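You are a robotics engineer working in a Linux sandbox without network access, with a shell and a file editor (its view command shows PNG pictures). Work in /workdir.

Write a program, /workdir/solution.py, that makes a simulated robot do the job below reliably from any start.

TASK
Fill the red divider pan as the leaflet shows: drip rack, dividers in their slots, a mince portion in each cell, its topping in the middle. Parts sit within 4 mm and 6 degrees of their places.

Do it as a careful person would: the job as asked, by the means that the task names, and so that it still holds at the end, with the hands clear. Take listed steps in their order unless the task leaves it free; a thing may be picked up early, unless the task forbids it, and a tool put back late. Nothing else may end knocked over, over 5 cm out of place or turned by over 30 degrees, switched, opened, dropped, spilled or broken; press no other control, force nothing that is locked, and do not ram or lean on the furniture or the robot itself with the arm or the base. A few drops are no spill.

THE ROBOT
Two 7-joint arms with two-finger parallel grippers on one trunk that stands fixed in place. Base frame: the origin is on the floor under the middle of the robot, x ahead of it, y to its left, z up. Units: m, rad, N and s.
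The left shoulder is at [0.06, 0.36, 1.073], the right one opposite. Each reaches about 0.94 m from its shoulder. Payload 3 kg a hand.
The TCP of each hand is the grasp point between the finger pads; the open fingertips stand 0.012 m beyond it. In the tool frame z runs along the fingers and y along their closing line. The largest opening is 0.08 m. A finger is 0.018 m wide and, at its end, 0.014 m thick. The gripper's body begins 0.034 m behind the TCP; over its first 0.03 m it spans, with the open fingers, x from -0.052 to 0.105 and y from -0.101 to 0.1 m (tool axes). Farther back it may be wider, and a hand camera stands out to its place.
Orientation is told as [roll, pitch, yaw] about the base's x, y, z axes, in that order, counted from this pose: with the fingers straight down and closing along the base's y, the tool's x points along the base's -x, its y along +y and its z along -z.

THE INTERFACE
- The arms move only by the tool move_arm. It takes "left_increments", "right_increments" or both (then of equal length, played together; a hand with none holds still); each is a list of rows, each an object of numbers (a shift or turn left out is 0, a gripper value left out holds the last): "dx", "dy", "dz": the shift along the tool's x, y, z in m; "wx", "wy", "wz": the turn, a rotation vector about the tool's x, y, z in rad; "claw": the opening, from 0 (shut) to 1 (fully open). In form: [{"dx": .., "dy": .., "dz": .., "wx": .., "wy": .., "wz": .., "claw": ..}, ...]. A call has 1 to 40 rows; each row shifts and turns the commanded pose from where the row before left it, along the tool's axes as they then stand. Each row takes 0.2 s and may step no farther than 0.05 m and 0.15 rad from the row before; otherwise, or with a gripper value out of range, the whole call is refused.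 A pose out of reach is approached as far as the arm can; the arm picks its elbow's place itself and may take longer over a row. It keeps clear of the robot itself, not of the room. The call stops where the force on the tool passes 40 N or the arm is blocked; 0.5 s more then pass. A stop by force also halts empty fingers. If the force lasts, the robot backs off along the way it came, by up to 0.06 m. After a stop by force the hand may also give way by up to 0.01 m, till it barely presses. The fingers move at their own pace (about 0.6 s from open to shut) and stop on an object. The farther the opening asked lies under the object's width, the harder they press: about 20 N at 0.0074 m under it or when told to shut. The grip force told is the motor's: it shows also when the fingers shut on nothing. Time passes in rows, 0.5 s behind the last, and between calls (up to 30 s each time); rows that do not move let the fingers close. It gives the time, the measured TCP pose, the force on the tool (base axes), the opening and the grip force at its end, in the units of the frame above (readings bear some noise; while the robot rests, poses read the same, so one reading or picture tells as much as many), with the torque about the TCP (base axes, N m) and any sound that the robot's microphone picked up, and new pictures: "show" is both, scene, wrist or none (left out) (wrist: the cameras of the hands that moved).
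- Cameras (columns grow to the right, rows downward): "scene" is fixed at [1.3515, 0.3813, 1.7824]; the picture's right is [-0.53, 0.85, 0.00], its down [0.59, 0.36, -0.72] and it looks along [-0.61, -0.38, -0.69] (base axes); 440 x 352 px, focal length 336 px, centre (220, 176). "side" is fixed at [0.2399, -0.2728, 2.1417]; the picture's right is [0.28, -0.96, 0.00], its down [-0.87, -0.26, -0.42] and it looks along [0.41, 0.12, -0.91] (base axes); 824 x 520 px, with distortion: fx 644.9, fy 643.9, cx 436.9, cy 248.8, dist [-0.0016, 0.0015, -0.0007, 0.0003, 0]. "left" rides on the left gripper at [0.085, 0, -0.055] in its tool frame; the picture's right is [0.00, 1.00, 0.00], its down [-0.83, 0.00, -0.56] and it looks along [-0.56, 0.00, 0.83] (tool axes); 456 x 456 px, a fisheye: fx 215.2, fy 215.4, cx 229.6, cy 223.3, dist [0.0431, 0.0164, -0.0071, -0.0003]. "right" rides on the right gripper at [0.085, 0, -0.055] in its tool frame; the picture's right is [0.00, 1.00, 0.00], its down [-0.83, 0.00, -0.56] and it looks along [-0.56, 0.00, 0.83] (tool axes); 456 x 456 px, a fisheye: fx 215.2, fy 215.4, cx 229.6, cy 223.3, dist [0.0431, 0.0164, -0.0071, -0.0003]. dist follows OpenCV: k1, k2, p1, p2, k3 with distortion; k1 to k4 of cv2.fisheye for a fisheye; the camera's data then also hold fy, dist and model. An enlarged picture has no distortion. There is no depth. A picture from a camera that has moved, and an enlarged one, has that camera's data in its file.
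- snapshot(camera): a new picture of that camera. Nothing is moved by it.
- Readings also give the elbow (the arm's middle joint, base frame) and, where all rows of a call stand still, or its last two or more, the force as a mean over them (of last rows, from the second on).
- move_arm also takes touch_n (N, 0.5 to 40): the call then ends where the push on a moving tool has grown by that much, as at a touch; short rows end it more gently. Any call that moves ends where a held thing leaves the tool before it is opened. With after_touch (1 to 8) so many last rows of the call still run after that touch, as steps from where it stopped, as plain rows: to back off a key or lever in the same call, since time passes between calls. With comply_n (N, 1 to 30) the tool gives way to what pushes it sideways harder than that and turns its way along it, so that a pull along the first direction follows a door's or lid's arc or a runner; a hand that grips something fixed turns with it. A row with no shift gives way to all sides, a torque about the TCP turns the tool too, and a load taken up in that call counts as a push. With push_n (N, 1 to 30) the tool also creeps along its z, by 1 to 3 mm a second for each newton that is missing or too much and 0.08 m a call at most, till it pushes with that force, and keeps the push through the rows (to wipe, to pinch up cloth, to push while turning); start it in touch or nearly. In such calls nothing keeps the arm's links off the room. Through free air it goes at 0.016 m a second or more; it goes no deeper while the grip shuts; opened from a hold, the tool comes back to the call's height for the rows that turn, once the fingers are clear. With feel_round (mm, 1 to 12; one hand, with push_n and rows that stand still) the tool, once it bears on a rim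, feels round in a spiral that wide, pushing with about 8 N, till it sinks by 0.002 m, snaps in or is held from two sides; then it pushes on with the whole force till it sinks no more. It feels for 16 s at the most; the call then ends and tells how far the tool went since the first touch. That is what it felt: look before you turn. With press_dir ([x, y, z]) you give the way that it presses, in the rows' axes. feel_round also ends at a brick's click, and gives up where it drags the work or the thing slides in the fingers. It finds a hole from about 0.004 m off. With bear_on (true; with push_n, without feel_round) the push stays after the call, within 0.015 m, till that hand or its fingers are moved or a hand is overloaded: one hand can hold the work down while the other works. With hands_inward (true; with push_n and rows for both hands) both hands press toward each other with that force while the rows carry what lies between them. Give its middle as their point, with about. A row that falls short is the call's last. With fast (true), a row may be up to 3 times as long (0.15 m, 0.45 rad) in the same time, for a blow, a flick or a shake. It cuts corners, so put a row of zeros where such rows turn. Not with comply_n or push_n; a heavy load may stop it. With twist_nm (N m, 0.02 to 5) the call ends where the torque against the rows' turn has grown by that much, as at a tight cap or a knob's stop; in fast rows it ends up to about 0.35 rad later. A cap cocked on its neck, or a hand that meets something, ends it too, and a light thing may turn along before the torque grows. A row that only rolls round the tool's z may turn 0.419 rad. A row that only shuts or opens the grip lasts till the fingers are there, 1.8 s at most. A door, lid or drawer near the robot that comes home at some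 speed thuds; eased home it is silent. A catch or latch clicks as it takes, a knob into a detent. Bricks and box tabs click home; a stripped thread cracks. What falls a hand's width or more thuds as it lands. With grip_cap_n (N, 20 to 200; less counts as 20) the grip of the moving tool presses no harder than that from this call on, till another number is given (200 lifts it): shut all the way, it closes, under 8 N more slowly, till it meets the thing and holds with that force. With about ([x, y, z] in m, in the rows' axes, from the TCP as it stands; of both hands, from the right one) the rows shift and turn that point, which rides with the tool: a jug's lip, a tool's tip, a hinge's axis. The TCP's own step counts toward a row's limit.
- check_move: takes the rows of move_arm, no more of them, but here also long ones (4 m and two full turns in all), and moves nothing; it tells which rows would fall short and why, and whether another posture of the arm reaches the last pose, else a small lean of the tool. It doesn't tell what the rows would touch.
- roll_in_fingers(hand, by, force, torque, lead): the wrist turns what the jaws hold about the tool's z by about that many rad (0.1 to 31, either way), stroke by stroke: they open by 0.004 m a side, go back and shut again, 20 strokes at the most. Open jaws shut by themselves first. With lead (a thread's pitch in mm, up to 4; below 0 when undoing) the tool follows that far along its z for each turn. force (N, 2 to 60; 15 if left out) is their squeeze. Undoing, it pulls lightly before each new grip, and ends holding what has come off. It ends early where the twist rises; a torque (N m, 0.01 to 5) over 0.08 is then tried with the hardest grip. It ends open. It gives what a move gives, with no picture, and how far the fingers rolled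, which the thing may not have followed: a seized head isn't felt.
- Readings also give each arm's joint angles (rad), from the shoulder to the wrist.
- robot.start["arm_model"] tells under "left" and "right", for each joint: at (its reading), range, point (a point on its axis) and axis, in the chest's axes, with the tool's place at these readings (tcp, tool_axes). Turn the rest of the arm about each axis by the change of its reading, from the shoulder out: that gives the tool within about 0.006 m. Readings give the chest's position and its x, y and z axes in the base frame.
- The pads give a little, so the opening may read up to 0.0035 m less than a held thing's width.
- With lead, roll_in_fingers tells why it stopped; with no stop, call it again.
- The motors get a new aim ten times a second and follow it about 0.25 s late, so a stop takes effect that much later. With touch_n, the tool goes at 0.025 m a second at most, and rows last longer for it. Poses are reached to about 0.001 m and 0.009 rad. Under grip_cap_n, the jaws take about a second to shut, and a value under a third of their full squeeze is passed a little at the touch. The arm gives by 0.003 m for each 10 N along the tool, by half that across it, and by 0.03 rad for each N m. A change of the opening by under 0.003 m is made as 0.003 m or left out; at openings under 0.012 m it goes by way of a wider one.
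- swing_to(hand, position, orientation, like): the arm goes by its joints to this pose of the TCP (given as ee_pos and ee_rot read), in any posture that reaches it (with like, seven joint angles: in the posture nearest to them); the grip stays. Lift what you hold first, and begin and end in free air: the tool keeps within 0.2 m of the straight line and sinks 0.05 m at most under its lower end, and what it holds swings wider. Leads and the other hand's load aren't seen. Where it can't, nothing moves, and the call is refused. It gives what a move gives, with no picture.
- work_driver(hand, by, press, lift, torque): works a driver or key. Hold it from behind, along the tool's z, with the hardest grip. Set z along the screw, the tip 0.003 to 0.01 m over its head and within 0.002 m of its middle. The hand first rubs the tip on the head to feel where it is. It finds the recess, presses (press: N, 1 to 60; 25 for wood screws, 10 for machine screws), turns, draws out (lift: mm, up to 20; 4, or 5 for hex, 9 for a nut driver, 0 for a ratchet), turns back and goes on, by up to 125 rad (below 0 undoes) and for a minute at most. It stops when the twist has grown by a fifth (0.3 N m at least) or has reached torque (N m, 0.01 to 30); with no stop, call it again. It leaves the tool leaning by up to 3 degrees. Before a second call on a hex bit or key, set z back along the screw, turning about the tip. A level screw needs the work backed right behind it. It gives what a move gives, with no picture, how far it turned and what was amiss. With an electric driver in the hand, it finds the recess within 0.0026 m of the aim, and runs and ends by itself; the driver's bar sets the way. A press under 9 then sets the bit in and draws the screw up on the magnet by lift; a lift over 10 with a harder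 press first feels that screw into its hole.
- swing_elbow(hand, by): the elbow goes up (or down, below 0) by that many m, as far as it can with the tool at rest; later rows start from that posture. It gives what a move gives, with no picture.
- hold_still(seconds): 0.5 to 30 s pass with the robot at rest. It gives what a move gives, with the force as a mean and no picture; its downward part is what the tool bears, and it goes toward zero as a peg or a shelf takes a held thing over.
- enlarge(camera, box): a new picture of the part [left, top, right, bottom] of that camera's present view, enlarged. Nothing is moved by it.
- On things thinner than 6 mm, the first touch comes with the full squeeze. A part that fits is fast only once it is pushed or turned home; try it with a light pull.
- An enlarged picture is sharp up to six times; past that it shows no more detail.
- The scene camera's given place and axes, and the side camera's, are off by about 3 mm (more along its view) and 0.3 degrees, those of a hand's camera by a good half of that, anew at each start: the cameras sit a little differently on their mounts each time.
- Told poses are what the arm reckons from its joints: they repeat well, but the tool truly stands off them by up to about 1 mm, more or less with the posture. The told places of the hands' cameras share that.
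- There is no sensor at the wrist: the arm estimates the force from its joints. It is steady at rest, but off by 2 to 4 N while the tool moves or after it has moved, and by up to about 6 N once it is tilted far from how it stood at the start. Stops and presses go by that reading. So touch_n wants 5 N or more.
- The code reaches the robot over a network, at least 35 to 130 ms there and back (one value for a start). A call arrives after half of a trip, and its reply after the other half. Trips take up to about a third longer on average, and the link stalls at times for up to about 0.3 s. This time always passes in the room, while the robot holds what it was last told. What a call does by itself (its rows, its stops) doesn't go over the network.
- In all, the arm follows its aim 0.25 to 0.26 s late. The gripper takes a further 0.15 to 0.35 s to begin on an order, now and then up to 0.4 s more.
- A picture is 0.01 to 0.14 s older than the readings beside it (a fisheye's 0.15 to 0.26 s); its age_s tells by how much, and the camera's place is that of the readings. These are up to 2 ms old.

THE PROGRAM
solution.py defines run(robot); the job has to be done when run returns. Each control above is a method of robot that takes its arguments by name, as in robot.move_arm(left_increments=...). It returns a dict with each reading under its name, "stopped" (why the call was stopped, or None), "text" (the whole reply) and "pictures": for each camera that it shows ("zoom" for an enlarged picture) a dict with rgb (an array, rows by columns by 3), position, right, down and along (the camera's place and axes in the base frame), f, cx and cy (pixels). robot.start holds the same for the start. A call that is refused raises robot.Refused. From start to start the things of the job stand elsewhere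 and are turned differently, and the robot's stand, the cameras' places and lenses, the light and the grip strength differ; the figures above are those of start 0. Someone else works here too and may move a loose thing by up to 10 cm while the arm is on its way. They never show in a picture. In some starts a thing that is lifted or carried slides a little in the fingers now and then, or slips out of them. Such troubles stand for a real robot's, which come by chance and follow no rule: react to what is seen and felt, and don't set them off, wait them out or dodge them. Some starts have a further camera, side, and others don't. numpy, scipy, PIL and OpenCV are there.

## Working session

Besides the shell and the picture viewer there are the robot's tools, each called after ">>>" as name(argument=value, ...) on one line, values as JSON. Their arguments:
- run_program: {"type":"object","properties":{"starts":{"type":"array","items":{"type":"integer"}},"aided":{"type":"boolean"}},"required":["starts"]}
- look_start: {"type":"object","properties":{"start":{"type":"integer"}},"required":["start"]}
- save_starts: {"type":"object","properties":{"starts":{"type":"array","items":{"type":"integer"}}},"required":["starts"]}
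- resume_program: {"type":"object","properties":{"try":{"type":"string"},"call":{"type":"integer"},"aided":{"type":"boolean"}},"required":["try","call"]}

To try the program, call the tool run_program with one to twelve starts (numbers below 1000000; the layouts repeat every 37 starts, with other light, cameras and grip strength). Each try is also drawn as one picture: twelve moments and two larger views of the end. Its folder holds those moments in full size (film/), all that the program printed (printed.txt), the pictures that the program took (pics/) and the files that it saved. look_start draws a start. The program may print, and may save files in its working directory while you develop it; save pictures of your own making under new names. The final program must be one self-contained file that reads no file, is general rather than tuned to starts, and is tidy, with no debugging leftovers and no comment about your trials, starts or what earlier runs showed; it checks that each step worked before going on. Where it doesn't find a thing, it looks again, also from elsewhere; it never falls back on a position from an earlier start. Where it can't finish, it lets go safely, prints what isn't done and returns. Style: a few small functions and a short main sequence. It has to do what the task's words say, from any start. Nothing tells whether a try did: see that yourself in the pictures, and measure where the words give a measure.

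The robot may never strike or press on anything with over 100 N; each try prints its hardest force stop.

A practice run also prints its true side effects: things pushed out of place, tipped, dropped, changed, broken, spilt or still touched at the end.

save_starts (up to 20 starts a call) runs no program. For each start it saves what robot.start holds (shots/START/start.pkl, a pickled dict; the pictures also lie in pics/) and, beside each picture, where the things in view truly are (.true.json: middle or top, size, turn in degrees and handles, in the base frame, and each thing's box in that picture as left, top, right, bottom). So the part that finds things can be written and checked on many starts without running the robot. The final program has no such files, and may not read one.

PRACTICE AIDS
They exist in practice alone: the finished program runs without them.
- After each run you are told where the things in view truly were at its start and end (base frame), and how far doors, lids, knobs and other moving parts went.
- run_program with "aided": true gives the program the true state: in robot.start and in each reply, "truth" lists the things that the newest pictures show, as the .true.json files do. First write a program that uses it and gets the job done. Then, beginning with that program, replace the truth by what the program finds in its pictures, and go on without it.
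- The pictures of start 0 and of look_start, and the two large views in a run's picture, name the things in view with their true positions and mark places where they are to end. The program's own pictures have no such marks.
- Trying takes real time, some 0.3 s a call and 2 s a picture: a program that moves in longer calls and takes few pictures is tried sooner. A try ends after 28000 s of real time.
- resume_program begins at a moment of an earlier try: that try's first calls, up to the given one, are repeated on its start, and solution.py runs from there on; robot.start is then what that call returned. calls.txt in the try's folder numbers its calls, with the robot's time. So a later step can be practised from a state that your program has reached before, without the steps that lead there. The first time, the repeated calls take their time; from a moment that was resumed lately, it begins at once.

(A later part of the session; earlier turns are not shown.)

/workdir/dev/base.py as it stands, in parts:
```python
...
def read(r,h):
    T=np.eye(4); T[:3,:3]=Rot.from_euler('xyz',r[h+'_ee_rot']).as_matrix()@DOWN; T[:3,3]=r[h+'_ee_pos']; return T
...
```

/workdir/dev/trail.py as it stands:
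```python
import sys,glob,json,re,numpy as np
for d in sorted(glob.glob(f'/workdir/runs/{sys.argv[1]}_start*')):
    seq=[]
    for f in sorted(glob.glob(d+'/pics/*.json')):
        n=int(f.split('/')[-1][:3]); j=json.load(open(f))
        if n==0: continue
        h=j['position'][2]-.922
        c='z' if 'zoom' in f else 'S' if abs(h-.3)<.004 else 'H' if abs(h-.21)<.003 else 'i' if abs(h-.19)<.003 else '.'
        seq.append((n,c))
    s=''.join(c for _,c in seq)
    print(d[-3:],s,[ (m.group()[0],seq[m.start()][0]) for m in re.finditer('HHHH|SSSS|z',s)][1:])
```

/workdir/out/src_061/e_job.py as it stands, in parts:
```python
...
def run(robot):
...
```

>>> run_program(starts=[153,154,155,156,157,158,159,160,161,162,163,164])

```text
start 153: the program ran to its end; ended at 595 s after 283 calls; force stops 0; side effects: none; picture: runs/061_start153/film.png
truly, at the start (base frame, m): red divider pan middle [0.74, 0.185, 0.953], turned -90.0 degrees; drip rack middle [0.765, 0.46, 0.964], turned -90.0 degrees; pan divider middle [0.673, 0.515, 0.946], turned -90.0 degrees; pan divider middle [0.673, 0.38, 0.946], turned -90.0 degrees; pan divider middle [0.63, 0.45, 0.946], turned -90.0 degrees; mince portion middle [0.765, -0.002, 0.943], turned -88.0 degrees; onion slice middle [0.594, -0.173, 0.923], turned 32.0 degrees; mince portion middle [0.765, -0.078, 0.943], turned -93.0 degrees; green pepper ring middle [0.643, 0.116, 0.927], turned 155.0 degrees; mince portion middle [0.765, -0.154, 0.943], turned -89.0 degrees; boiled egg slice middle [0.638, -0.241, 0.927], turned -5.0 degrees; mince portion middle [0.765, -0.23, 0.943], turned -91.0 degrees; orange pepper ring middle [0.629, -0.058, 0.927], turned 16.0 degrees; long yellow board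 middle [0.715, 0.16, 0.922], turned -90.0 degrees; trivet middle [0.675, -0.43, 0.919], turned -85.0 degrees
truly, at the end (base frame, m): red divider pan middle [0.739, 0.188, 0.953], turned -91.0 degrees; drip rack middle [0.74, 0.189, 0.968], turned -91.0 degrees; pan divider middle [0.739, 0.134, 0.959], turned -1.0 degrees; pan divider middle [0.741, 0.243, 0.959], turned -1.0 degrees; pan divider middle [0.74, 0.189, 0.959], turned -1.0 degrees; mince portion middle [0.738, 0.108, 0.956], turned -90.0 degrees; onion slice middle [0.739, 0.271, 0.982], turned -46.0 degrees; mince portion middle [0.739, 0.27, 0.956], turned -91.0 degrees; green pepper ring middle [0.741, 0.217, 0.982], turned 62.0 degrees; mince portion middle [0.738, 0.216, 0.956], turned -91.0 degrees; boiled egg slice middle [0.738, 0.161, 0.982], turned 129.0 degrees; mince portion middle [0.738, 0.16, 0.956], turned -90.0 degrees; orange pepper ring middle [0.738, 0.107, 0.982], turned 0.0 degrees; trivet middle [0.675, -0.43, 0.919], turned -85.0 degrees
truly, parts that move: top drawer slides from 0 (shut) to 475 (open) mm: 0 at the start, 0 to 0 on the way, 0 at the end

start 154: the program ran to its end; ended at 527 s after 250 calls; force stops 0; side effects: none; picture: runs/061_start154/film.png
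truly, at the start (base frame, m): red divider pan middle [0.623, 0.058, 0.953], turned -90.0 degrees; drip rack middle [0.65, 0.333, 0.964], turned -90.0 degrees; pan divider middle [0.558, 0.388, 0.946], turned -90.0 degrees; pan divider middle [0.558, 0.253, 0.946], turned -90.0 degrees; pan divider middle [0.515, 0.324, 0.946], turned -90.0 degrees; mince portion middle [0.518, -0.173, 0.943], turned -131.0 degrees; onion slice middle [0.681, -0.126, 0.927], turned 140.0 degrees; mince portion middle [0.688, -0.205, 0.943], turned 101.0 degrees; green pepper ring middle [0.498, 0.057, 0.927], turned -2.0 degrees; mince portion middle [0.646, -0.281, 0.943], turned -89.0 degrees; boiled egg slice middle [0.512, -0.365, 0.927], turned 30.0 degrees; mince portion middle [0.646, -0.357, 0.943], turned -91.0 degrees; orange pepper ring middle [0.497, -0.087, 0.927], turned 115.0 degrees; bamboo lid middle [0.868, 0.352, 1.014], turned -85.0 degrees; long yellow board middle [0.598, 0.033, 0.922], turned -90.0 degrees; white pot middle [0.864, 0.353, 0.955], turned -90.0 degrees
truly, at the end (base frame, m): red divider pan middle [0.63, 0.058, 0.953], turned -90.0 degrees; drip rack middle [0.631, 0.059, 0.968], turned -90.0 degrees; pan divider middle [0.629, 0.003, 0.959], turned -1.0 degrees; pan divider middle [0.629, 0.113, 0.959], turned 0.0 degrees; pan divider middle [0.629, 0.058, 0.959], turned 0.0 degrees; mince portion middle [0.629, 0.139, 0.956], turned -90.0 degrees; onion slice middle [0.629, 0.141, 0.982], turned 79.0 degrees; mince portion middle [0.631, 0.085, 0.956], turned 90.0 degrees; green pepper ring middle [0.631, 0.084, 0.982], turned 58.0 degrees; mince portion middle [0.63, 0.03, 0.956], turned -91.0 degrees; boiled egg slice middle [0.63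, 0.029, 0.982], turned 179.0 degrees; mince portion middle [0.63, -0.023, 0.956], turned -91.0 degrees; orange pepper ring middle [0.63, -0.023, 0.982], turned 129.0 degrees; trivet middle [0.575, -0.58, 0.919], turned -85.0 degrees
truly, parts that move: top drawer slides from 0 (shut) to 475 (open) mm: 0 at the start, 0 to 0 on the way, 0 at the end; right base cupboard door turns from 0 (shut) to 108 (open) degrees: 0 at the start, 0 to 0 on the way, 0 at the end

start 155: the program ran to its end; ended at 568 s after 288 calls; force stops 0; side effects: none; picture: runs/061_start155/film.png
truly, at the start (base frame, m): red divider pan middle [0.71, 0.235, 0.953], turned 150.0 degrees; drip rack middle [0.812, 0.558, 0.961], turned -98.0 degrees; pan divider middle [0.673, 0.565, 0.946], turned -90.0 degrees; pan divider middle [0.673, 0.43, 0.946], turned -90.0 degrees; pan divider middle [0.63, 0.5, 0.946], turned -90.0 degrees; mince portion middle [0.765, 0.048, 0.943], turned -88.0 degrees; onion slice middle [0.598, -0.093, 0.924], turned -49.0 degrees; mince portion middle [0.765, -0.028, 0.943], turned -93.0 degrees; green pepper ring middle [0.613, 0.028, 0.927], turned -101.0 degrees; mince portion middle [0.765, -0.104, 0.943], turned -89.0 degrees; boiled egg slice middle [0.65, -0.215, 0.925], turned 81.0 degrees; mince portion middle [0.765, -0.18, 0.943], turned -91.0 degrees; orange pepper ring middle [0.662, -0.097, 0.927], turned -87.0 degrees; trivet middle [0.675, -0.38, 0.919], turned -85.0 degrees; long yellow board middle [0.715, 0.21, 0.922], turned -90.0 degrees; meatloaf leaflet middle [0.874, -0.455, 1.043], turned -90.0 degrees
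truly, at the end (base frame, m): red divider pan middle [0.698, 0.223, 0.953], turned 153.0 degrees; drip rack middle [0.699, 0.223, 0.968], turned 153.0 degrees; pan divider middle [0.746, 0.199, 0.959], turned -117.0 degrees; pan divider middle [0.65, 0.249, 0.959], turned -117.0 degrees; pan divider middle [0.698, 0.224, 0.959], turned -117.0 degrees; mince portion middle [0.624, 0.26, 0.956], turned 153.0 degrees; onion slice middle [0.624, 0.261, 0.982], turned 78.0 degrees; mince portion middle [0.673, 0.235, 0.956], turned 153.0 degrees; green pepper ring middle [0.672, 0.237, 0.982], turned -69.0 degrees; mince portion middle [0.721, 0.21, 0.956], turned -28.0 degrees; boiled egg slice middle [0.721, 0.209, 0.982], turned 174.0 degrees; mince portion middle [0.77, 0.186, 0.956], turned -27.0 degrees; orange pepper ring middle [0.77, 0.186, 0.982], turned -39.0 degrees; trivet middle [0.675, -0.38, 0.919], turned -85.0 degrees; dial middle [0.64, -0.73, 0.958], turned to 0.0 degrees (shut 0.0, open 355.0)
truly, parts that move: dial turns from 0 (shut) to 355 (open) degrees: 0 at the start, 0 to 0 on the way, 0 at the end; top drawer slides from 0 (shut) to 475 (open) mm: 0 at the start, 0 to 0 on the way, 0 at the end

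start 156: the program ran to its end; ended at 787 s after 315 calls; force stops 0; side effects: none; picture: runs/061_start156/film.png
truly, at the start (base frame, m): red divider pan middle [0.79, 0.085, 0.953], turned -90.0 degrees; drip rack middle [0.822, 0.393, 0.964], turned 93.0 degrees; pan divider middle [0.723, 0.415, 0.946], turned -90.0 degrees; pan divider middle [0.723, 0.28, 0.946], turned -90.0 degrees; pan divider middle [0.68, 0.35, 0.946], turned -90.0 degrees; mince portion middle [0.672, -0.133, 0.943], turned 61.0 degrees; onion slice middle [0.659, -0.235, 0.927], turned 28.0 degrees; mince portion middle [0.815, -0.178, 0.943], turned -93.0 degrees; green pepper ring middle [0.65, 0.081, 0.925], turned 130.0 degrees; mince portion middle [0.815, -0.254, 0.943], turned -89.0 degrees; boiled egg slice middle [0.68, -0.335, 0.927], turned -114.0 degrees; mince portion middle [0.815, -0.33, 0.943], turned -91.0 degrees; orange pepper ring middle [0.643, 0.006, 0.923], turned -19.0 degrees; long yellow board middle [0.765, 0.06, 0.922], turned -90.0 degrees
truly, at the end (base frame, m): red divider pan middle [0.789, 0.086, 0.953], turned -92.0 degrees; drip rack middle [0.789, 0.086, 0.968], turned -91.0 degrees; pan divider middle [0.788, 0.031, 0.959], turned 178.0 degrees; pan divider middle [0.792, 0.14, 0.959], turned -1.0 degrees; pan divider middle [0.79, 0.086, 0.959], turned -2.0 degrees; mince portion middle [0.791, 0.169, 0.956], turned 88.0 degrees; onion slice middle [0.791, 0.168, 0.982], turned 97.0 degrees; mince portion middle [0.789, 0.114, 0.956], turned -91.0 degrees; green pepper ring middle [0.791, 0.113, 0.982], turned -137.0 degrees; mince portion middle [0.788, 0.059, 0.956], turned -92.0 degrees; boiled egg slice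 middle [0.787, 0.059, 0.982], turned 49.0 degrees; mince portion middle [0.785, 0.004, 0.956], turned -93.0 degrees; orange pepper ring middle [0.786, 0.003, 0.982], turned -115.0 degrees
truly, parts that move: top drawer slides from 0 (shut) to 475 (open) mm: 0 at the start, 0 to 0 on the way, 0 at the end; right base cupboard door turns from 0 (shut) to 108 (open) degrees: 0 at the start, 0 to 0 on the way, 0 at the end

start 157: the program ran to its end; ended at 624 s after 274 calls; force stops 0; side effects: none; picture: runs/061_start157/film.png
truly, at the start (base frame, m): red divider pan middle [0.72, 0.202, 0.953], turned 2.0 degrees; drip rack middle [0.765, 0.46, 0.964], turned -90.0 degrees; pan divider middle [0.673, 0.515, 0.946], turned -90.0 degrees; pan divider middle [0.673, 0.38, 0.946], turned -90.0 degrees; pan divider middle [0.63, 0.45, 0.946], turned -90.0 degrees; mince portion middle [0.82, 0.036, 0.943], turned -11.0 degrees; onion slice middle [0.606, -0.127, 0.927], turned 134.0 degrees; mince portion middle [0.765, -0.078, 0.943], turned -93.0 degrees; green pepper ring middle [0.625, 0.042, 0.927], turned -72.0 degrees; mince portion middle [0.745, -0.158, 0.943], turned -95.0 degrees; boiled egg slice middle [0.673, -0.272, 0.923], turned -43.0 degrees; mince portion middle [0.765, -0.23, 0.943], turned -91.0 degrees; orange pepper ring middle [0.595, -0.044, 0.923], turned -90.0 degrees; long yellow board middle [0.715, 0.16, 0.922], turned -90.0 degrees; trivet middle [0.675, -0.43, 0.919], turned -85.0 degrees
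truly, at the end (base frame, m): red divider pan middle [0.72, 0.195, 0.953], turned 2.0 degrees; drip rack middle [0.72, 0.194, 0.968], turned -179.0 degrees; pan divider middle [0.665, 0.194, 0.959], turned -89.0 degrees; pan divider middle [0.774, 0.197, 0.959], turned -88.0 degrees; pan divider middle [0.719, 0.196, 0.959], turned -88.0 degrees; mince portion middle [0.693, 0.193, 0.956], turned 1.0 degrees; onion slice middle [0.802, 0.196, 0.982], turned -134.0 degrees; mince portion middle [0.801, 0.196, 0.956], turned -179.0 degrees; green pepper ring middle [0.747, 0.195, 0.982], turned -10.0 degrees; mince portion middle [0.746, 0.196, 0.956], turned 2.0 degrees; boiled egg slice middle [0.692, 0.193, 0.982], turned 92.0 degrees; mince portion middle [0.638, 0.192, 0.956], turned 1.0 degrees; orange pepper ring middle [0.638, 0.191, 0.982], turned -71.0 degrees; trivet middle [0.675, -0.43, 0.919], turned -85.0 degrees

start 158: the program ran to its end; ended at 731 s after 305 calls; force stops 0; side effects: none; picture: runs/061_start158/film.png
truly, at the start (base frame, m): red divider pan middle [0.74, 0.035, 0.953], turned -90.0 degrees; drip rack middle [0.765, 0.31, 0.964], turned -90.0 degrees; pan divider middle [0.673, 0.365, 0.946], turned -90.0 degrees; pan divider middle [0.673, 0.23, 0.946], turned -90.0 degrees; pan divider middle [0.63, 0.3, 0.946], turned -90.0 degrees; mince portion middle [0.765, -0.152, 0.943], turned -88.0 degrees; onion slice middle [0.636, -0.07, 0.927], turned -51.0 degrees; mince portion middle [0.765, -0.228, 0.943], turned -93.0 degrees; green pepper ring middle [0.668, -0.153, 0.927], turned -168.0 degrees; mince portion middle [0.777, -0.315, 0.943], turned -94.0 degrees; boiled egg slice middle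 [0.59, -0.323, 0.922], turned -96.0 degrees; mince portion middle [0.765, -0.38, 0.943], turned -91.0 degrees; orange pepper ring middle [0.619, -0.4, 0.927], turned 67.0 degrees; long yellow board middle [0.715, 0.01, 0.922], turned -90.0 degrees; trivet middle [0.675, -0.58, 0.919], turned -85.0 degrees; bamboo lid middle [0.968, 0.353, 1.014], turned -85.0 degrees
truly, at the end (base frame, m): red divider pan middle [0.736, 0.033, 0.953], turned -90.0 degrees; drip rack middle [0.735, 0.034, 0.968], turned 90.0 degrees; pan divider middle [0.737, -0.022, 0.959], turned 0.0 degrees; pan divider middle [0.737, 0.088, 0.959], turned 0.0 degrees; pan divider middle [0.737, 0.033, 0.959], turned 0.0 degrees; mince portion middle [0.735, 0.062, 0.956], turned -89.0 degrees; onion slice middle [0.735, 0.115, 0.982], turned -8.0 degrees; mince portion middle [0.735, 0.114, 0.956], turned -91.0 degrees; green pepper ring middle [0.736, 0.06, 0.982], turned -92.0 degrees; mince portion middle [0.736, 0.007, 0.956], turned -90.0 degrees; boiled egg slice middle [0.736, 0.006, 0.982], turned 174.0 degrees; mince portion middle [0.735, -0.048, 0.956], turned -90.0 degrees; orange pepper ring middle [0.736, -0.051, 0.982], turned -144.0 degrees; trivet middle [0.675, -0.58, 0.919], turned -85.0 degrees
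truly, parts that move: top drawer slides from 0 (shut) to 475 (open) mm: 0 at the start, 0 to 0 on the way, 0 at the end

start 159: the program ran to its end; ended at 773 s after 307 calls; force stops 0; side effects: none; picture: runs/061_start159/film.png
truly, at the start (base frame, m): red divider pan middle [0.74, 0.035, 0.953], turned -90.0 degrees; drip rack middle [0.765, 0.31, 0.964], turned -90.0 degrees; pan divider middle [0.673, 0.365, 0.946], turned -90.0 degrees; pan divider middle [0.673, 0.23, 0.946], turned -90.0 degrees; pan divider middle [0.63, 0.3, 0.946], turned -90.0 degrees; mince portion middle [0.62, -0.13, 0.943], turned 45.0 degrees; onion slice middle [0.606, -0.302, 0.927], turned 84.0 degrees; mince portion middle [0.765, -0.228, 0.943], turned -93.0 degrees; green pepper ring middle [0.596, -0.038, 0.924], turned 135.0 degrees; mince portion middle [0.765, -0.304, 0.943], turned -89.0 degrees; boiled egg slice middle [0.616, -0.387, 0.927], turned 38.0 degrees; mince portion middle [0.765, -0.38, 0.943], turned -91.0 degrees; orange pepper ring middle [0.59, -0.222, 0.922], turned -132.0 degrees; long yellow board middle [0.715, 0.01, 0.922], turned -90.0 degrees
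truly, at the end (base frame, m): red divider pan middle [0.734, 0.033, 0.953], turned -91.0 degrees; drip rack middle [0.734, 0.033, 0.968], turned 89.0 degrees; pan divider middle [0.734, -0.021, 0.959], turned -1.0 degrees; pan divider middle [0.735, 0.088, 0.959], turned -1.0 degrees; pan divider middle [0.735, 0.033, 0.959], turned -1.0 degrees; mince portion middle [0.734, 0.114, 0.956], turned 89.0 degrees; onion slice middle [0.735, 0.116, 0.982], turned -129.0 degrees; mince portion middle [0.734, 0.062, 0.956], turned -91.0 degrees; green pepper ring middle [0.734, 0.062, 0.982], turned 63.0 degrees; mince portion middle [0.733, 0.006, 0.956], turned -91.0 degrees; boiled egg slice middle [0.734, 0.007, 0.982], turned 173.0 degrees; mince portion middle [0.73, -0.048, 0.956], turned -89.0 degrees; orange pepper ring middle [0.733, -0.048, 0.982], turned -45.0 degrees; trivet middle [0.675, -0.58, 0.919], turned -85.0 degrees
truly, parts that move: right base cupboard door turns from 0 (shut) to 108 (open) degrees: 0 at the start, 0 to 0 on the way, 0 at the end; top drawer slides from 0 (shut) to 475 (open) mm: 0 at the start, 0 to 0 on the way, 0 at the end

start 160: the program ran to its end; ended at 649 s after 300 calls; force stops 0; side effects: none; picture: runs/061_start160/film.png
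truly, at the start (base frame, m): red divider pan middle [0.64, 0.085, 0.953], turned -90.0 degrees; drip rack middle [0.692, 0.412, 0.961], turned 72.0 degrees; pan divider middle [0.573, 0.415, 0.946], turned -90.0 degrees; pan divider middle [0.573, 0.28, 0.946], turned -90.0 degrees; pan divider middle [0.53, 0.35, 0.946], turned -90.0 degrees; mince portion middle [0.665, -0.102, 0.943], turned -88.0 degrees; onion slice middle [0.507, 0.046, 0.927], turned 42.0 degrees; mince portion middle [0.665, -0.178, 0.943], turned -93.0 degrees; green pepper ring middle [0.567, -0.128, 0.927], turned -156.0 degrees; mince portion middle [0.717, -0.267, 0.943], turned 148.0 degrees; boiled egg slice middle [0.5, -0.324, 0.925], turned 36.0 degrees; mince portion middle [0.611, -0.326, 0.943], turned -94.0 degrees; orange pepper ring middle [0.542, -0.199, 0.927], turned 168.0 degrees; long yellow board middle [0.615, 0.06, 0.922], turned -90.0 degrees; bamboo lid middle [0.868, 0.403, 1.014], turned -85.0 degrees; white pot middle [0.864, 0.403, 0.955], turned -90.0 degrees
truly, at the end (base frame, m): red divider pan middle [0.647, 0.084, 0.953], turned -90.0 degrees; drip rack middle [0.647, 0.084, 0.968], turned 91.0 degrees; pan divider middle [0.646, 0.029, 0.959], turned 0.0 degrees; pan divider middle [0.646, 0.138, 0.959], turned 0.0 degrees; pan divider middle [0.646, 0.083, 0.959], turned 1.0 degrees; mince portion middle [0.647, 0.001, 0.956], turned -89.0 degrees; onion slice middle [0.646, 0.166, 0.982], turned -19.0 degrees; mince portion middle [0.646, 0.166, 0.956], turned 91.0 degrees; green pepper ring middle [0.648, 0.111, 0.982], turned -141.0 degrees; mince portion middle [0.647, 0.111, 0.956], turned 90.0 degrees; boiled egg slice middle [0.647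, 0.055, 0.982], turned 110.0 degrees; mince portion middle [0.646, 0.056, 0.956], turned -90.0 degrees; orange pepper ring middle [0.646, 0.0, 0.982], turned 169.0 degrees; trivet middle [0.575, -0.53, 0.919], turned -85.0 degrees
truly, parts that move: top drawer slides from 0 (shut) to 475 (open) mm: 0 at the start, 0 to 0 on the way, 0 at the end

start 161: the program ran to its end; ended at 597 s after 283 calls; force stops 0; side effects: none; picture: runs/061_start161/film.png
truly, at the start (base frame, m): red divider pan middle [0.779, 0.246, 0.953], turned -90.0 degrees; drip rack middle [0.806, 0.521, 0.964], turned -90.0 degrees; pan divider middle [0.714, 0.577, 0.946], turned -90.0 degrees; pan divider middle [0.713, 0.442, 0.946], turned -90.0 degrees; pan divider middle [0.671, 0.512, 0.946], turned -90.0 degrees; mince portion middle [0.804, 0.059, 0.943], turned -88.0 degrees; onion slice middle [0.693, -0.007, 0.927], turned 166.0 degrees; mince portion middle [0.803, -0.017, 0.943], turned -93.0 degrees; green pepper ring middle [0.66, 0.176, 0.927], turned 24.0 degrees; mince portion middle [0.803, -0.093, 0.943], turned -89.0 degrees; boiled egg slice middle [0.694, -0.15, 0.927], turned -180.0 degrees; mince portion middle [0.803, -0.169, 0.943], turned -91.0 degrees; orange pepper ring middle [0.691, 0.287, 0.927], turned -179.0 degrees; trivet middle [0.725, -0.38, 0.919], turned -85.0 degrees; long yellow board middle [0.754, 0.221, 0.922], turned -90.0 degrees
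truly, at the end (base frame, m): red divider pan middle [0.779, 0.243, 0.953], turned -90.0 degrees; drip rack middle [0.78, 0.243, 0.968], turned -90.0 degrees; pan divider middle [0.78, 0.188, 0.959], turned 0.0 degrees; pan divider middle [0.78, 0.297, 0.959], turned 0.0 degrees; pan divider middle [0.78, 0.243, 0.959], turned 0.0 degrees; mince portion middle [0.779, 0.161, 0.956], turned -89.0 degrees; onion slice middle [0.78, 0.326, 0.982], turned 150.0 degrees; mince portion middle [0.779, 0.324, 0.956], turned -90.0 degrees; green pepper ring middle [0.78, 0.271, 0.982], turned -55.0 degrees; mince portion middle [0.778, 0.27, 0.956], turned -89.0 degrees; boiled egg slice middle [0.78, 0.215, 0.982], turned 134.0 degrees; mince portion middle [0.779, 0.215, 0.956], turned -90.0 degrees; orange pepper ring middle [0.779, 0.16, 0.982], turned 90.0 degrees

start 162: the program ran to its end; ended at 716 s after 289 calls; force stops 0; side effects: none; picture: runs/061_start162/film.png
truly, at the start (base frame, m): red divider pan middle [0.815, 0.11, 0.953], turned -92.0 degrees; drip rack middle [0.836, 0.42, 0.961], turned -85.0 degrees; pan divider middle [0.723, 0.415, 0.946], turned -90.0 degrees; pan divider middle [0.723, 0.28, 0.946], turned -90.0 degrees; pan divider middle [0.68, 0.35, 0.946], turned -90.0 degrees; mince portion middle [0.661, 0.064, 0.943], turned -161.0 degrees; onion slice middle [0.668, -0.243, 0.927], turned 86.0 degrees; mince portion middle [0.838, -0.097, 0.943], turned 82.0 degrees; green pepper ring middle [0.747, -0.102, 0.927], turned 111.0 degrees; mince portion middle [0.815, -0.254, 0.943], turned -89.0 degrees; boiled egg slice middle [0.725, -0.251, 0.927], turned 176.0 degrees; mince portion middle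 [0.815, -0.33, 0.943], turned -91.0 degrees; orange pepper ring middle [0.672, -0.028, 0.927], turned -107.0 degrees; long yellow board middle [0.765, 0.06, 0.922], turned -90.0 degrees; trivet middle [0.725, -0.53, 0.919], turned -85.0 degrees
truly, at the end (base frame, m): red divider pan middle [0.805, 0.109, 0.953], turned -92.0 degrees; drip rack middle [0.805, 0.109, 0.968], turned -92.0 degrees; pan divider middle [0.805, 0.055, 0.959], turned -2.0 degrees; pan divider middle [0.808, 0.164, 0.959], turned -2.0 degrees; pan divider middle [0.806, 0.109, 0.959], turned -2.0 degrees; mince portion middle [0.807, 0.19, 0.956], turned -92.0 degrees; onion slice middle [0.807, 0.19, 0.982], turned 40.0 degrees; mince portion middle [0.803, 0.027, 0.956], turned 87.0 degrees; green pepper ring middle [0.807, 0.136, 0.982], turned 4.0 degrees; mince portion middle [0.805, 0.137, 0.956], turned 88.0 degrees; boiled egg slice middle [0.803, 0.081, 0.982], turned 130.0 degrees; mince portion middle [0.804, 0.08, 0.956], turned -92.0 degrees; orange pepper ring middle [0.802, 0.026, 0.982], turned 101.0 degrees

start 163: the program ran to its end; ended at 702 s after 301 calls; force stops 0; side effects: none; picture: runs/061_start163/film.png
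truly, at the start (base frame, m): red divider pan middle [0.773, 0.186, 0.953], turned 5.0 degrees; drip rack middle [0.815, 0.51, 0.964], turned -90.0 degrees; pan divider middle [0.723, 0.565, 0.946], turned -90.0 degrees; pan divider middle [0.723, 0.43, 0.946], turned -90.0 degrees; pan divider middle [0.68, 0.5, 0.946], turned -90.0 degrees; mince portion middle [0.815, 0.048, 0.943], turned -88.0 degrees; onion slice middle [0.705, -0.104, 0.927], turned -90.0 degrees; mince portion middle [0.815, -0.028, 0.943], turned -93.0 degrees; green pepper ring middle [0.705, 0.048, 0.927], turned -90.0 degrees; mince portion middle [0.815, -0.104, 0.943], turned -89.0 degrees; boiled egg slice middle [0.68, -0.214, 0.926], turned 81.0 degrees; mince portion middle [0.815, -0.18, 0.943], turned -91.0 degrees; orange pepper ring middle [0.641, -0.1, 0.922], turned -56.0 degrees; trivet middle [0.725, -0.38, 0.919], turned -85.0 degrees; long yellow board middle [0.765, 0.21, 0.922], turned -90.0 degrees
truly, at the end (base frame, m): red divider pan middle [0.774, 0.182, 0.953], turned 5.0 degrees; drip rack middle [0.773, 0.181, 0.968], turned -175.0 degrees; pan divider middle [0.719, 0.178, 0.959], turned -85.0 degrees; pan divider middle [0.828, 0.186, 0.959], turned -85.0 degrees; pan divider middle [0.773, 0.181, 0.959], turned -85.0 degrees; mince portion middle [0.8, 0.184, 0.956], turned -175.0 degrees; onion slice middle [0.855, 0.191, 0.982], turned -100.0 degrees; mince portion middle [0.854, 0.19, 0.956], turned -176.0 degrees; green pepper ring middle [0.8, 0.184, 0.982], turned -8.0 degrees; mince portion middle [0.745, 0.178, 0.956], turned -174.0 degrees; boiled egg slice middle [0.746, 0.179, 0.982], turned -168.0 degrees; mince portion middle [0.692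, 0.173, 0.956], turned 5.0 degrees; orange pepper ring middle [0.691, 0.174, 0.982], turned 130.0 degrees
truly, parts that move: top drawer slides from 0 (shut) to 475 (open) mm: 0 at the start, 0 to 0 on the way, 0 at the end

start 164: the program ran to its end; ended at 768 s after 357 calls; force stops 0; side effects: none; picture: runs/061_start164/film.png
truly, at the start (base frame, m): red divider pan middle [0.586, 0.023, 0.953], turned 9.0 degrees; drip rack middle [0.615, 0.36, 0.964], turned -90.0 degrees; pan divider middle [0.523, 0.415, 0.946], turned -90.0 degrees; pan divider middle [0.523, 0.28, 0.946], turned -90.0 degrees; pan divider middle [0.48, 0.35, 0.946], turned -90.0 degrees; mince portion middle [0.519, -0.105, 0.943], turned -75.0 degrees; onion slice middle [0.441, -0.251, 0.922], turned 67.0 degrees; mince portion middle [0.615, -0.178, 0.943], turned -93.0 degrees; green pepper ring middle [0.49, 0.14, 0.927], turned 179.0 degrees; mince portion middle [0.615, -0.254, 0.943], turned -89.0 degrees; boiled egg slice middle [0.479, -0.349, 0.927], turned -96.0 degrees; mince portion middle [0.615, -0.33, 0.943], turned -91.0 degrees; orange pepper ring middle [0.505, -0.178, 0.927], turned -90.0 degrees; long yellow board middle [0.565, 0.06, 0.922], turned -90.0 degrees; trivet middle [0.525, -0.53, 0.919], turned -85.0 degrees; bamboo lid middle [0.818, 0.403, 1.014], turned -85.0 degrees
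truly, at the end (base frame, m): red divider pan middle [0.588, 0.013, 0.953], turned 9.0 degrees; drip rack middle [0.59, 0.013, 0.968], turned -171.0 degrees; pan divider middle [0.535, 0.006, 0.959], turned -81.0 degrees; pan divider middle [0.643, 0.022, 0.959], turned -81.0 degrees; pan divider middle [0.589, 0.014, 0.959], turned -81.0 degrees; mince portion middle [0.509, 0.0, 0.956], turned 10.0 degrees; onion slice middle [0.671, 0.027, 0.982], turned 55.0 degrees; mince portion middle [0.669, 0.027, 0.956], turned 9.0 degrees; green pepper ring middle [0.616, 0.018, 0.982], turned 96.0 degrees; mince portion middle [0.616, 0.017, 0.956], turned 9.0 degrees; boiled egg slice middle [0.561, 0.008, 0.982], turned -29.0 degrees; mince portion middle [0.562, 0.009, 0.956], turned 10.0 degrees; orange pepper ring middle [0.507, 0.001, 0.982], turned -140.0 degrees; trivet middle [0.525, -0.53, 0.919], turned -85.0 degrees
truly, parts that move: top drawer slides from 0 (shut) to 475 (open) mm: 0 at the start, 0 to 0 on the way, 0 at the end
```

```bash
cd /workdir && cmp solution.py out/solution_061.py && cmp solution.py runs/061_start153/solution.py && echo "solution.py is the program that ran" ; for s in $(seq 153 164); do cat runs/061_start$s/printed.txt; done; cat > out/ends061.py <<'EOF'
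import numpy as np
E={
153:[(739,188,-91),(740,189,-91),(739,134,-1),(741,243,-1),(740,189,-1),(738,108,-90),(739,270,-91),(738,216,-91),(738,160,-90),(739,271),(741,217),(738,161),(738,107)],
154:[(630,58,-90),(631,59,-90),(629,3,-1),(629,113,0),(629,58,0),(629,139,-90),(631,85,90),(630,30,-91),(630,-23,-91),(629,141),(631,84),(630,29),(630,-23)],
155:[(698,223,153),(699,223,153),(746,199,-117),(650,249,-117),(698,224,-117),(624,260,153),(673,235,153),(721,210,-28),(770,186,-27),(624,261),(672,237),(721,209),(770,186)],
156:[(789,86,-92),(789,86,-91),(788,31,178),(792,140,-1),(790,86,-2),(791,169,88),(789,114,-91),(788,59,-92),(785,4,-93),(791,168),(791,113),(787,59),(786,3)],
157:[(720,195,2),(720,194,-179),(665,194,-89),(774,197,-88),(719,196,-88),(693,193,1),(801,196,-179),(746,196,2),(638,192,1),(802,196),(747,195),(692,193),(638,191)],
158:[(736,33,-90),(735,34,90),(737,-22,0),(737,88,0),(737,33,0),(735,62,-89),(735,114,-91),(736,7,-90),(735,-48,-90),(735,115),(736,60),(736,6),(736,-51)],
159:[(734,33,-91),(734,33,89),(734,-21,-1),(735,88,-1),(735,33,-1),(734,114,89),(734,62,-91),(733,6,-91),(730,-48,-89),(735,116),(734,62),(734,7),(733,-48)],
160:[(647,84,-90),(647,84,91),(646,29,0),(646,138,0),(646,83,1),(647,1,-89),(646,166,91),(647,111,90),(646,56,-90),(646,166),(648,111),(647,55),(646,0)],
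161:[(779,243,-90),(780,243,-90),(780,188,0),(780,297,0),(780,243,0),(779,161,-89),(779,324,-90),(778,270,-89),(779,215,-90),(780,326),(780,271),(780,215),(779,160)],
162:[(805,109,-92),(805,109,-92),(805,55,-2),(808,164,-2),(806,109,-2),(807,190,-92),(803,27,87),(805,137,88),(804,80,-92),(807,190),(807,136),(803,81),(802,26)],
163:[(774,182,5),(773,181,-175),(719,178,-85),(828,186,-85),(773,181,-85),(800,184,-175),(854,190,-176),(745,178,-174),(692,173,5),(855,191),(800,184),(746,179),(691,174)],
164:[(588,13,9),(590,13,-171),(535,6,-81),(643,22,-81),(589,14,-81),(509,0,10),(669,27,9),(616,17,9),(562,9,10),(671,27),(616,18),(561,8),(507,1)],
}
EOF
sed -n '/^C=/,$p' out/ends051.py >> out/ends061.py; python out/ends061.py; python dev/trail.py 061
python - <<'EOF'
import glob,cv2,numpy as np
ims=[]
for s in range(153,165):
    f=sorted(g for g in glob.glob(f'runs/061_start{s}/pics/*.png') if 'left' in g or 'right' in g)[-2]
    im=cv2.imread(f)[40:400,48:408]; im=cv2.resize((255*(im/255.)**.75).astype(np.uint8),(320,320),interpolation=cv2.INTER_AREA); cv2.putText(im,str(s),(3,16),0,.6,(0,255,255),2); ims.append(im)
cv2.imwrite('out/ends061.png',np.vstack([np.hstack(ims[i:i+4]) for i in range(0,12,4)]))
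EOF
```

```text
solution.py is the program that ran
153 worst 2.5 mm, 1 deg [1.4 1.2 1.4 1.1 1.5 1.6 0.7 2.5 1.5 2.1 0.7 1.6]
154 worst 1.8 mm, 1 deg [1.4 1.1 1.  1.1 1.8 1.1 0.5 1.5 1.1 1.8 1.5 1.5]
155 worst 2.1 mm, 1 deg [1.  1.4 1.  0.9 0.7 0.7 1.6 1.6 0.7 2.1 2.1 1.6]
156 worst 1.2 mm, 1 deg [0.  1.2 1.  1.  1.  1.1 0.5 1.2 1.  1.1 1.1 0.6]
157 worst 2.4 mm, 1 deg [1.  0.5 1.4 1.  2.4 1.5 1.1 0.5 1.9 1.1 1.2 1.2]
158 worst 1.8 mm, 1 deg [1.4 1.1 1.  1.1 1.8 1.8 1.5 1.8 1.1 0.5 0.5 1.5]
159 worst 3.0 mm, 2 deg [0.  0.5 1.  1.1 2.1 1.6 0.7 3.  0.7 1.6 1.6 1.6]
160 worst 1.8 mm, 1 deg [0.  1.1 1.4 1.1 1.1 0.5 1.1 0.5 1.1 1.1 1.5 1.8]
161 worst 1.5 mm, 1 deg [1.  1.1 1.  1.1 1.5 1.1 0.5 0.5 1.1 1.1 1.1 0.5]
162 worst 2.0 mm, 1 deg [0.  1.2 1.  2.  1.7 1.1 1.5 1.  1.7 1.1 1.2 0.6]
163 worst 2.3 mm, 1 deg [1.4 0.8 1.4 1.  2.3 1.5 2.3 1.8 2.2 1.5 0.9 1.1]
164 worst 2.5 mm, 1 deg [2.  1.3 1.4 1.7 1.2 0.9 1.2 2.5 1.9 1.1 0.7 1. ]
153 SSSS..i..i..i..i..ii.Hi..S.iiHHHH..ii..iii..i..i..iiii [('H', 187)]
154 SSSS..i..i..i..i..i..i..i..ii..i..i..i..iiiii []
155 SSSS..i...S.i..i..i..ii..ii.iHHHH..i..i..ii..i.ii..iiii [('H', 188)]
156 SSSS.SSSS...i..i..i.Hi..i..ii.Hii..ii..iii..i..i...iiiii [('S', 23)]
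157 SSSS..i..i..i..i..ii.Hi..i..ii..ii..ii..i...iiii []
158 SSSS..i..i..i..i..iiiHHHH..S.iiHHHH..i..ii..ii..ii..i..iiii [('H', 151), ('H', 192)]
159 SSSS..i..i..i..i..i..ii..ii..ii....SSSS..Hi..i..i..iiiii [('S', 244)]
160 SSSS..i..i..i..i.Hii..ii..iiiHHHH..ii..i..i..ii..iiii [('H', 212)]
161 SSSS..i..i..i..i..i.Hi....iiiHHHH..ii..i..ii..i..iiii [('H', 199)]
162 SSSS..i..i..i..i..i....i.HiiiHHHH..i..i..ii.ii..iiii [('H', 204)]
163 SSSS..i..i..i..i..ii..i.SSSS.Hii..ii..i..i..ii..S.iiiii [('S', 166)]
164 SSSS.SSSS..i..i..i.SSSSHHHH..i..ii..ii..iiHHHH.iii..i..i.SSSS..ii..iiiii [('S', 20), ('S', 107), ('H', 118), ('H', 235), ('S', 328)]
```

View /workdir/out/ends061.png

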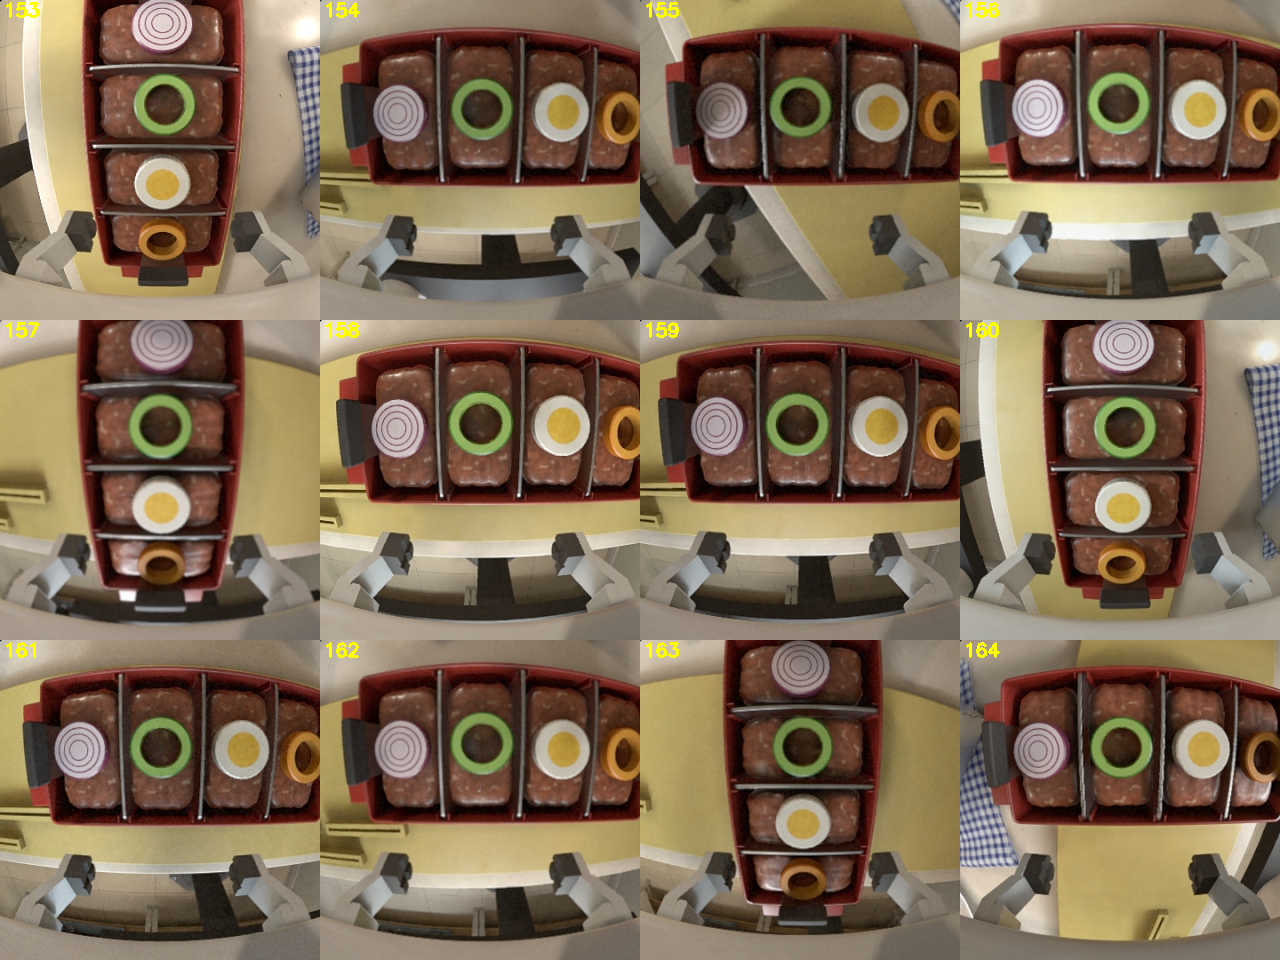

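```bash
cd /workdir && cmp solution.py out/solution_061.py && echo same && python -c "import ast;ast.parse(open('solution.py').read());print('parses')" && ls && ls dev | head -80 && cat dev/trail.py
```

```text
same
parses
dev
out
pics
runs
shots
solution.py
src
start0
acc.py
acc2.py
acc3.py
aid1.py
aidlib.py
base.py
build.sh
cal.py
cases.py
collect.py
common.py
d005.npy
d007.npy
divset.py
divstat.py
divtest.py
dropper.py
ends.py
exp1.py
exp2.py
exp3.py
exp_nudge.py
heldset.py
heldtest.py
holdertest.py
logs.py
meas.py
mont.py
pics.py
pinches.py
pinches2.py
plantest.py
rdiv.sh
reach.py
resume_div.py
resume_entry.py
resume_odd.py
resume_side.py
resume_square.py
slips.py
spy.py
sub.py
summ.py
t_122.py
t_board.py
t_edge.py
t_egg.py
t_egg2.py
t_fall.py
t_grip.py
t_hunt.py
t_local.py
t_off.py
t_pan.py
t_pose.py
t_rank.py
t_rib.py
t_side.py
t_stand.py
t_survey.py
t_view.py
trail.py
vt.py
import sys,glob,json,re,numpy as np
for d in sorted(glob.glob(f'/workdir/runs/{sys.argv[1]}_start*')):
    seq=[]
    for f in sorted(glob.glob(d+'/pics/*.json')):
        n=int(f.split('/')[-1][:3]); j=json.load(open(f))
        if n==0: continue
        h=j['position'][2]-.922
        c='z' if 'zoom' in f else 'S' if abs(h-.3)<.004 else 'H' if abs(h-.21)<.003 else 'i' if abs(h-.19)<.003 else '.'
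        seq.append((n,c))
    s=''.join(c for _,c in seq)
    print(d[-3:],s,[ (m.group()[0],seq[m.start()][0]) for m in re.finditer('HHHH|SSSS|z',s)][1:])
```

```bash
cd /workdir && python dev/trail.py 061 2>&1 | cut -c1-900 | head -60
```

```text
153 SSSS..i..i..i..i..ii.Hi..S.iiHHHH..ii..iii..i..i..iiii [('H', 187)]
154 SSSS..i..i..i..i..i..i..i..ii..i..i..i..iiiii []
155 SSSS..i...S.i..i..i..ii..ii.iHHHH..i..i..ii..i.ii..iiii [('H', 188)]
156 SSSS.SSSS...i..i..i.Hi..i..ii.Hii..ii..iii..i..i...iiiii [('S', 23)]
157 SSSS..i..i..i..i..ii.Hi..i..ii..ii..ii..i...iiii []
158 SSSS..i..i..i..i..iiiHHHH..S.iiHHHH..i..ii..ii..ii..i..iiii [('H', 151), ('H', 192)]
159 SSSS..i..i..i..i..i..ii..ii..ii....SSSS..Hi..i..i..iiiii [('S', 244)]
160 SSSS..i..i..i..i.Hii..ii..iiiHHHH..ii..i..i..ii..iiii [('H', 212)]
161 SSSS..i..i..i..i..i.Hi....iiiHHHH..ii..i..ii..i..iiii [('H', 199)]
162 SSSS..i..i..i..i..i....i.HiiiHHHH..i..i..ii.ii..iiii [('H', 204)]
163 SSSS..i..i..i..i..ii..i.SSSS.Hii..ii..i..i..ii..S.iiiii [('S', 166)]
164 SSSS.SSSS..i..i..i.SSSSHHHH..i..ii..ii..iiHHHH.iii..i..i.SSSS..ii..iiiii [('S', 20), ('S', 107), ('H', 118), ('H', 235), ('S', 328)]
```

```bash
cd /workdir && cat dev/mont.py; cat dev/slips.py | head -40; d=$(ls -d runs/061_start*155); ls $d; ls $d/pics | grep png | sed -n 1,200p | tr '\n' ' '; head -5 $d/calls.txt | cut -c1-300
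```

```text
import sys,cv2,numpy as np
out,cols,sc=sys.argv[1],int(sys.argv[2]),float(sys.argv[3])
ims=[]
for f in sys.argv[4:]:
    im=cv2.imread(f); n=int(456*sc); k=n/max(im.shape[:2]); im=cv2.resize(im,None,fx=k,fy=k,interpolation=cv2.INTER_CUBIC if k>1 else cv2.INTER_AREA)
    c=np.zeros((n,n,3),np.uint8); c[:im.shape[0],:im.shape[1]]=im[:n,:n]
    cv2.putText(c,f.split('/')[-1][:-4],(3,14),0,.5,(0,255,255),1); ims.append(c)
while len(ims)%cols: ims.append(np.zeros_like(ims[0]))
cv2.imwrite(out,np.vstack([np.hstack(ims[i:i+cols]) for i in range(0,len(ims),cols)]))
import glob,re,sys
for f in sorted(glob.glob('runs/0[12]*/notes.txt')):
    if int(f[5:8])<int(sys.argv[1]): continue
    L=open(f).read().split('\n'); o=[]; kind=None; fresh=False
    for l in L:
        w=l.split()
        if len(w)<2: continue
        if w[1]=='pre': kind=w[3][0]
        if w[1]=='pinch': fresh=True
        if w[1]=='LOST': o.append(kind+':OUT'); fresh=False
        if w[1]=='held' and fresh and 'err' in l:
            b=[eval(x) for x in re.findall(r'\[.*?\]',l)]; z=b[2][2]-b[0][2]; fresh=False
            o.append(kind+(':%.0f'%z if abs(z)>2.1 else ''))
    print(f[5:16],' '.join(o))
calls.txt
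film
film.png
pics
printed.txt
solution.py
000_left.png 000_right.png 000_scene.png 000_side.png 004_left.png 006_left.png 009_left.png 012_left.png 015_left.png 023_left.png 034_left.png 037_left.png 044_left.png 056_left.png 058_left.png 061_left.png 074_left.png 076_left.png 084_left.png 095_left.png 098_left.png 105_left.png 116_left.png 119_left.png 127_left.png 137_left.png 145_left.png 147_left.png 155_left.png 163_left.png 171_left.png 173_left.png 185_left.png 188_left.png 190_left.png 192_left.png 194_left.png 197_left.png 204_left.png 212_left.png 214_left.png 222_left.png 231_left.png 233_left.png 241_left.png 251_left.png 263_left.png 265_left.png 272_left.png 280_left.png 283_right.png 294_right.png 303_left.png 305_left.png 312_left.png 322_left.png 324_left.png 326_left.png 328_left.png 1 3.8 s move_arm
2 6.6 s move_arm
3 8.1 s move_arm
4 11.0 s move_arm
5 12.5 s move_arm
```

```bash
cd /workdir && python - <<'E'
import glob,subprocess
ev=[(156,23),(164,20),(164,107),(163,166),(159,244),(164,328),(155,188),(158,151)]
for name,part in (('a',ev[:4]),('b',ev[4:])):
    fs=[]
    for s,n in part:
        d=glob.glob(f'runs/061_start*{s}')[0]
        p=sorted(glob.glob(d+'/pics/*.png'))
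        k=[i for i,f in enumerate(p) if int(f.split('/')[-1][:3])>=n][0]
        fs+=p[k-4:k+1]
    subprocess.run(['python','dev/mont.py',f'out/events061{name}.png','5','0.8']+fs)
E
```

```text
(no output)
```

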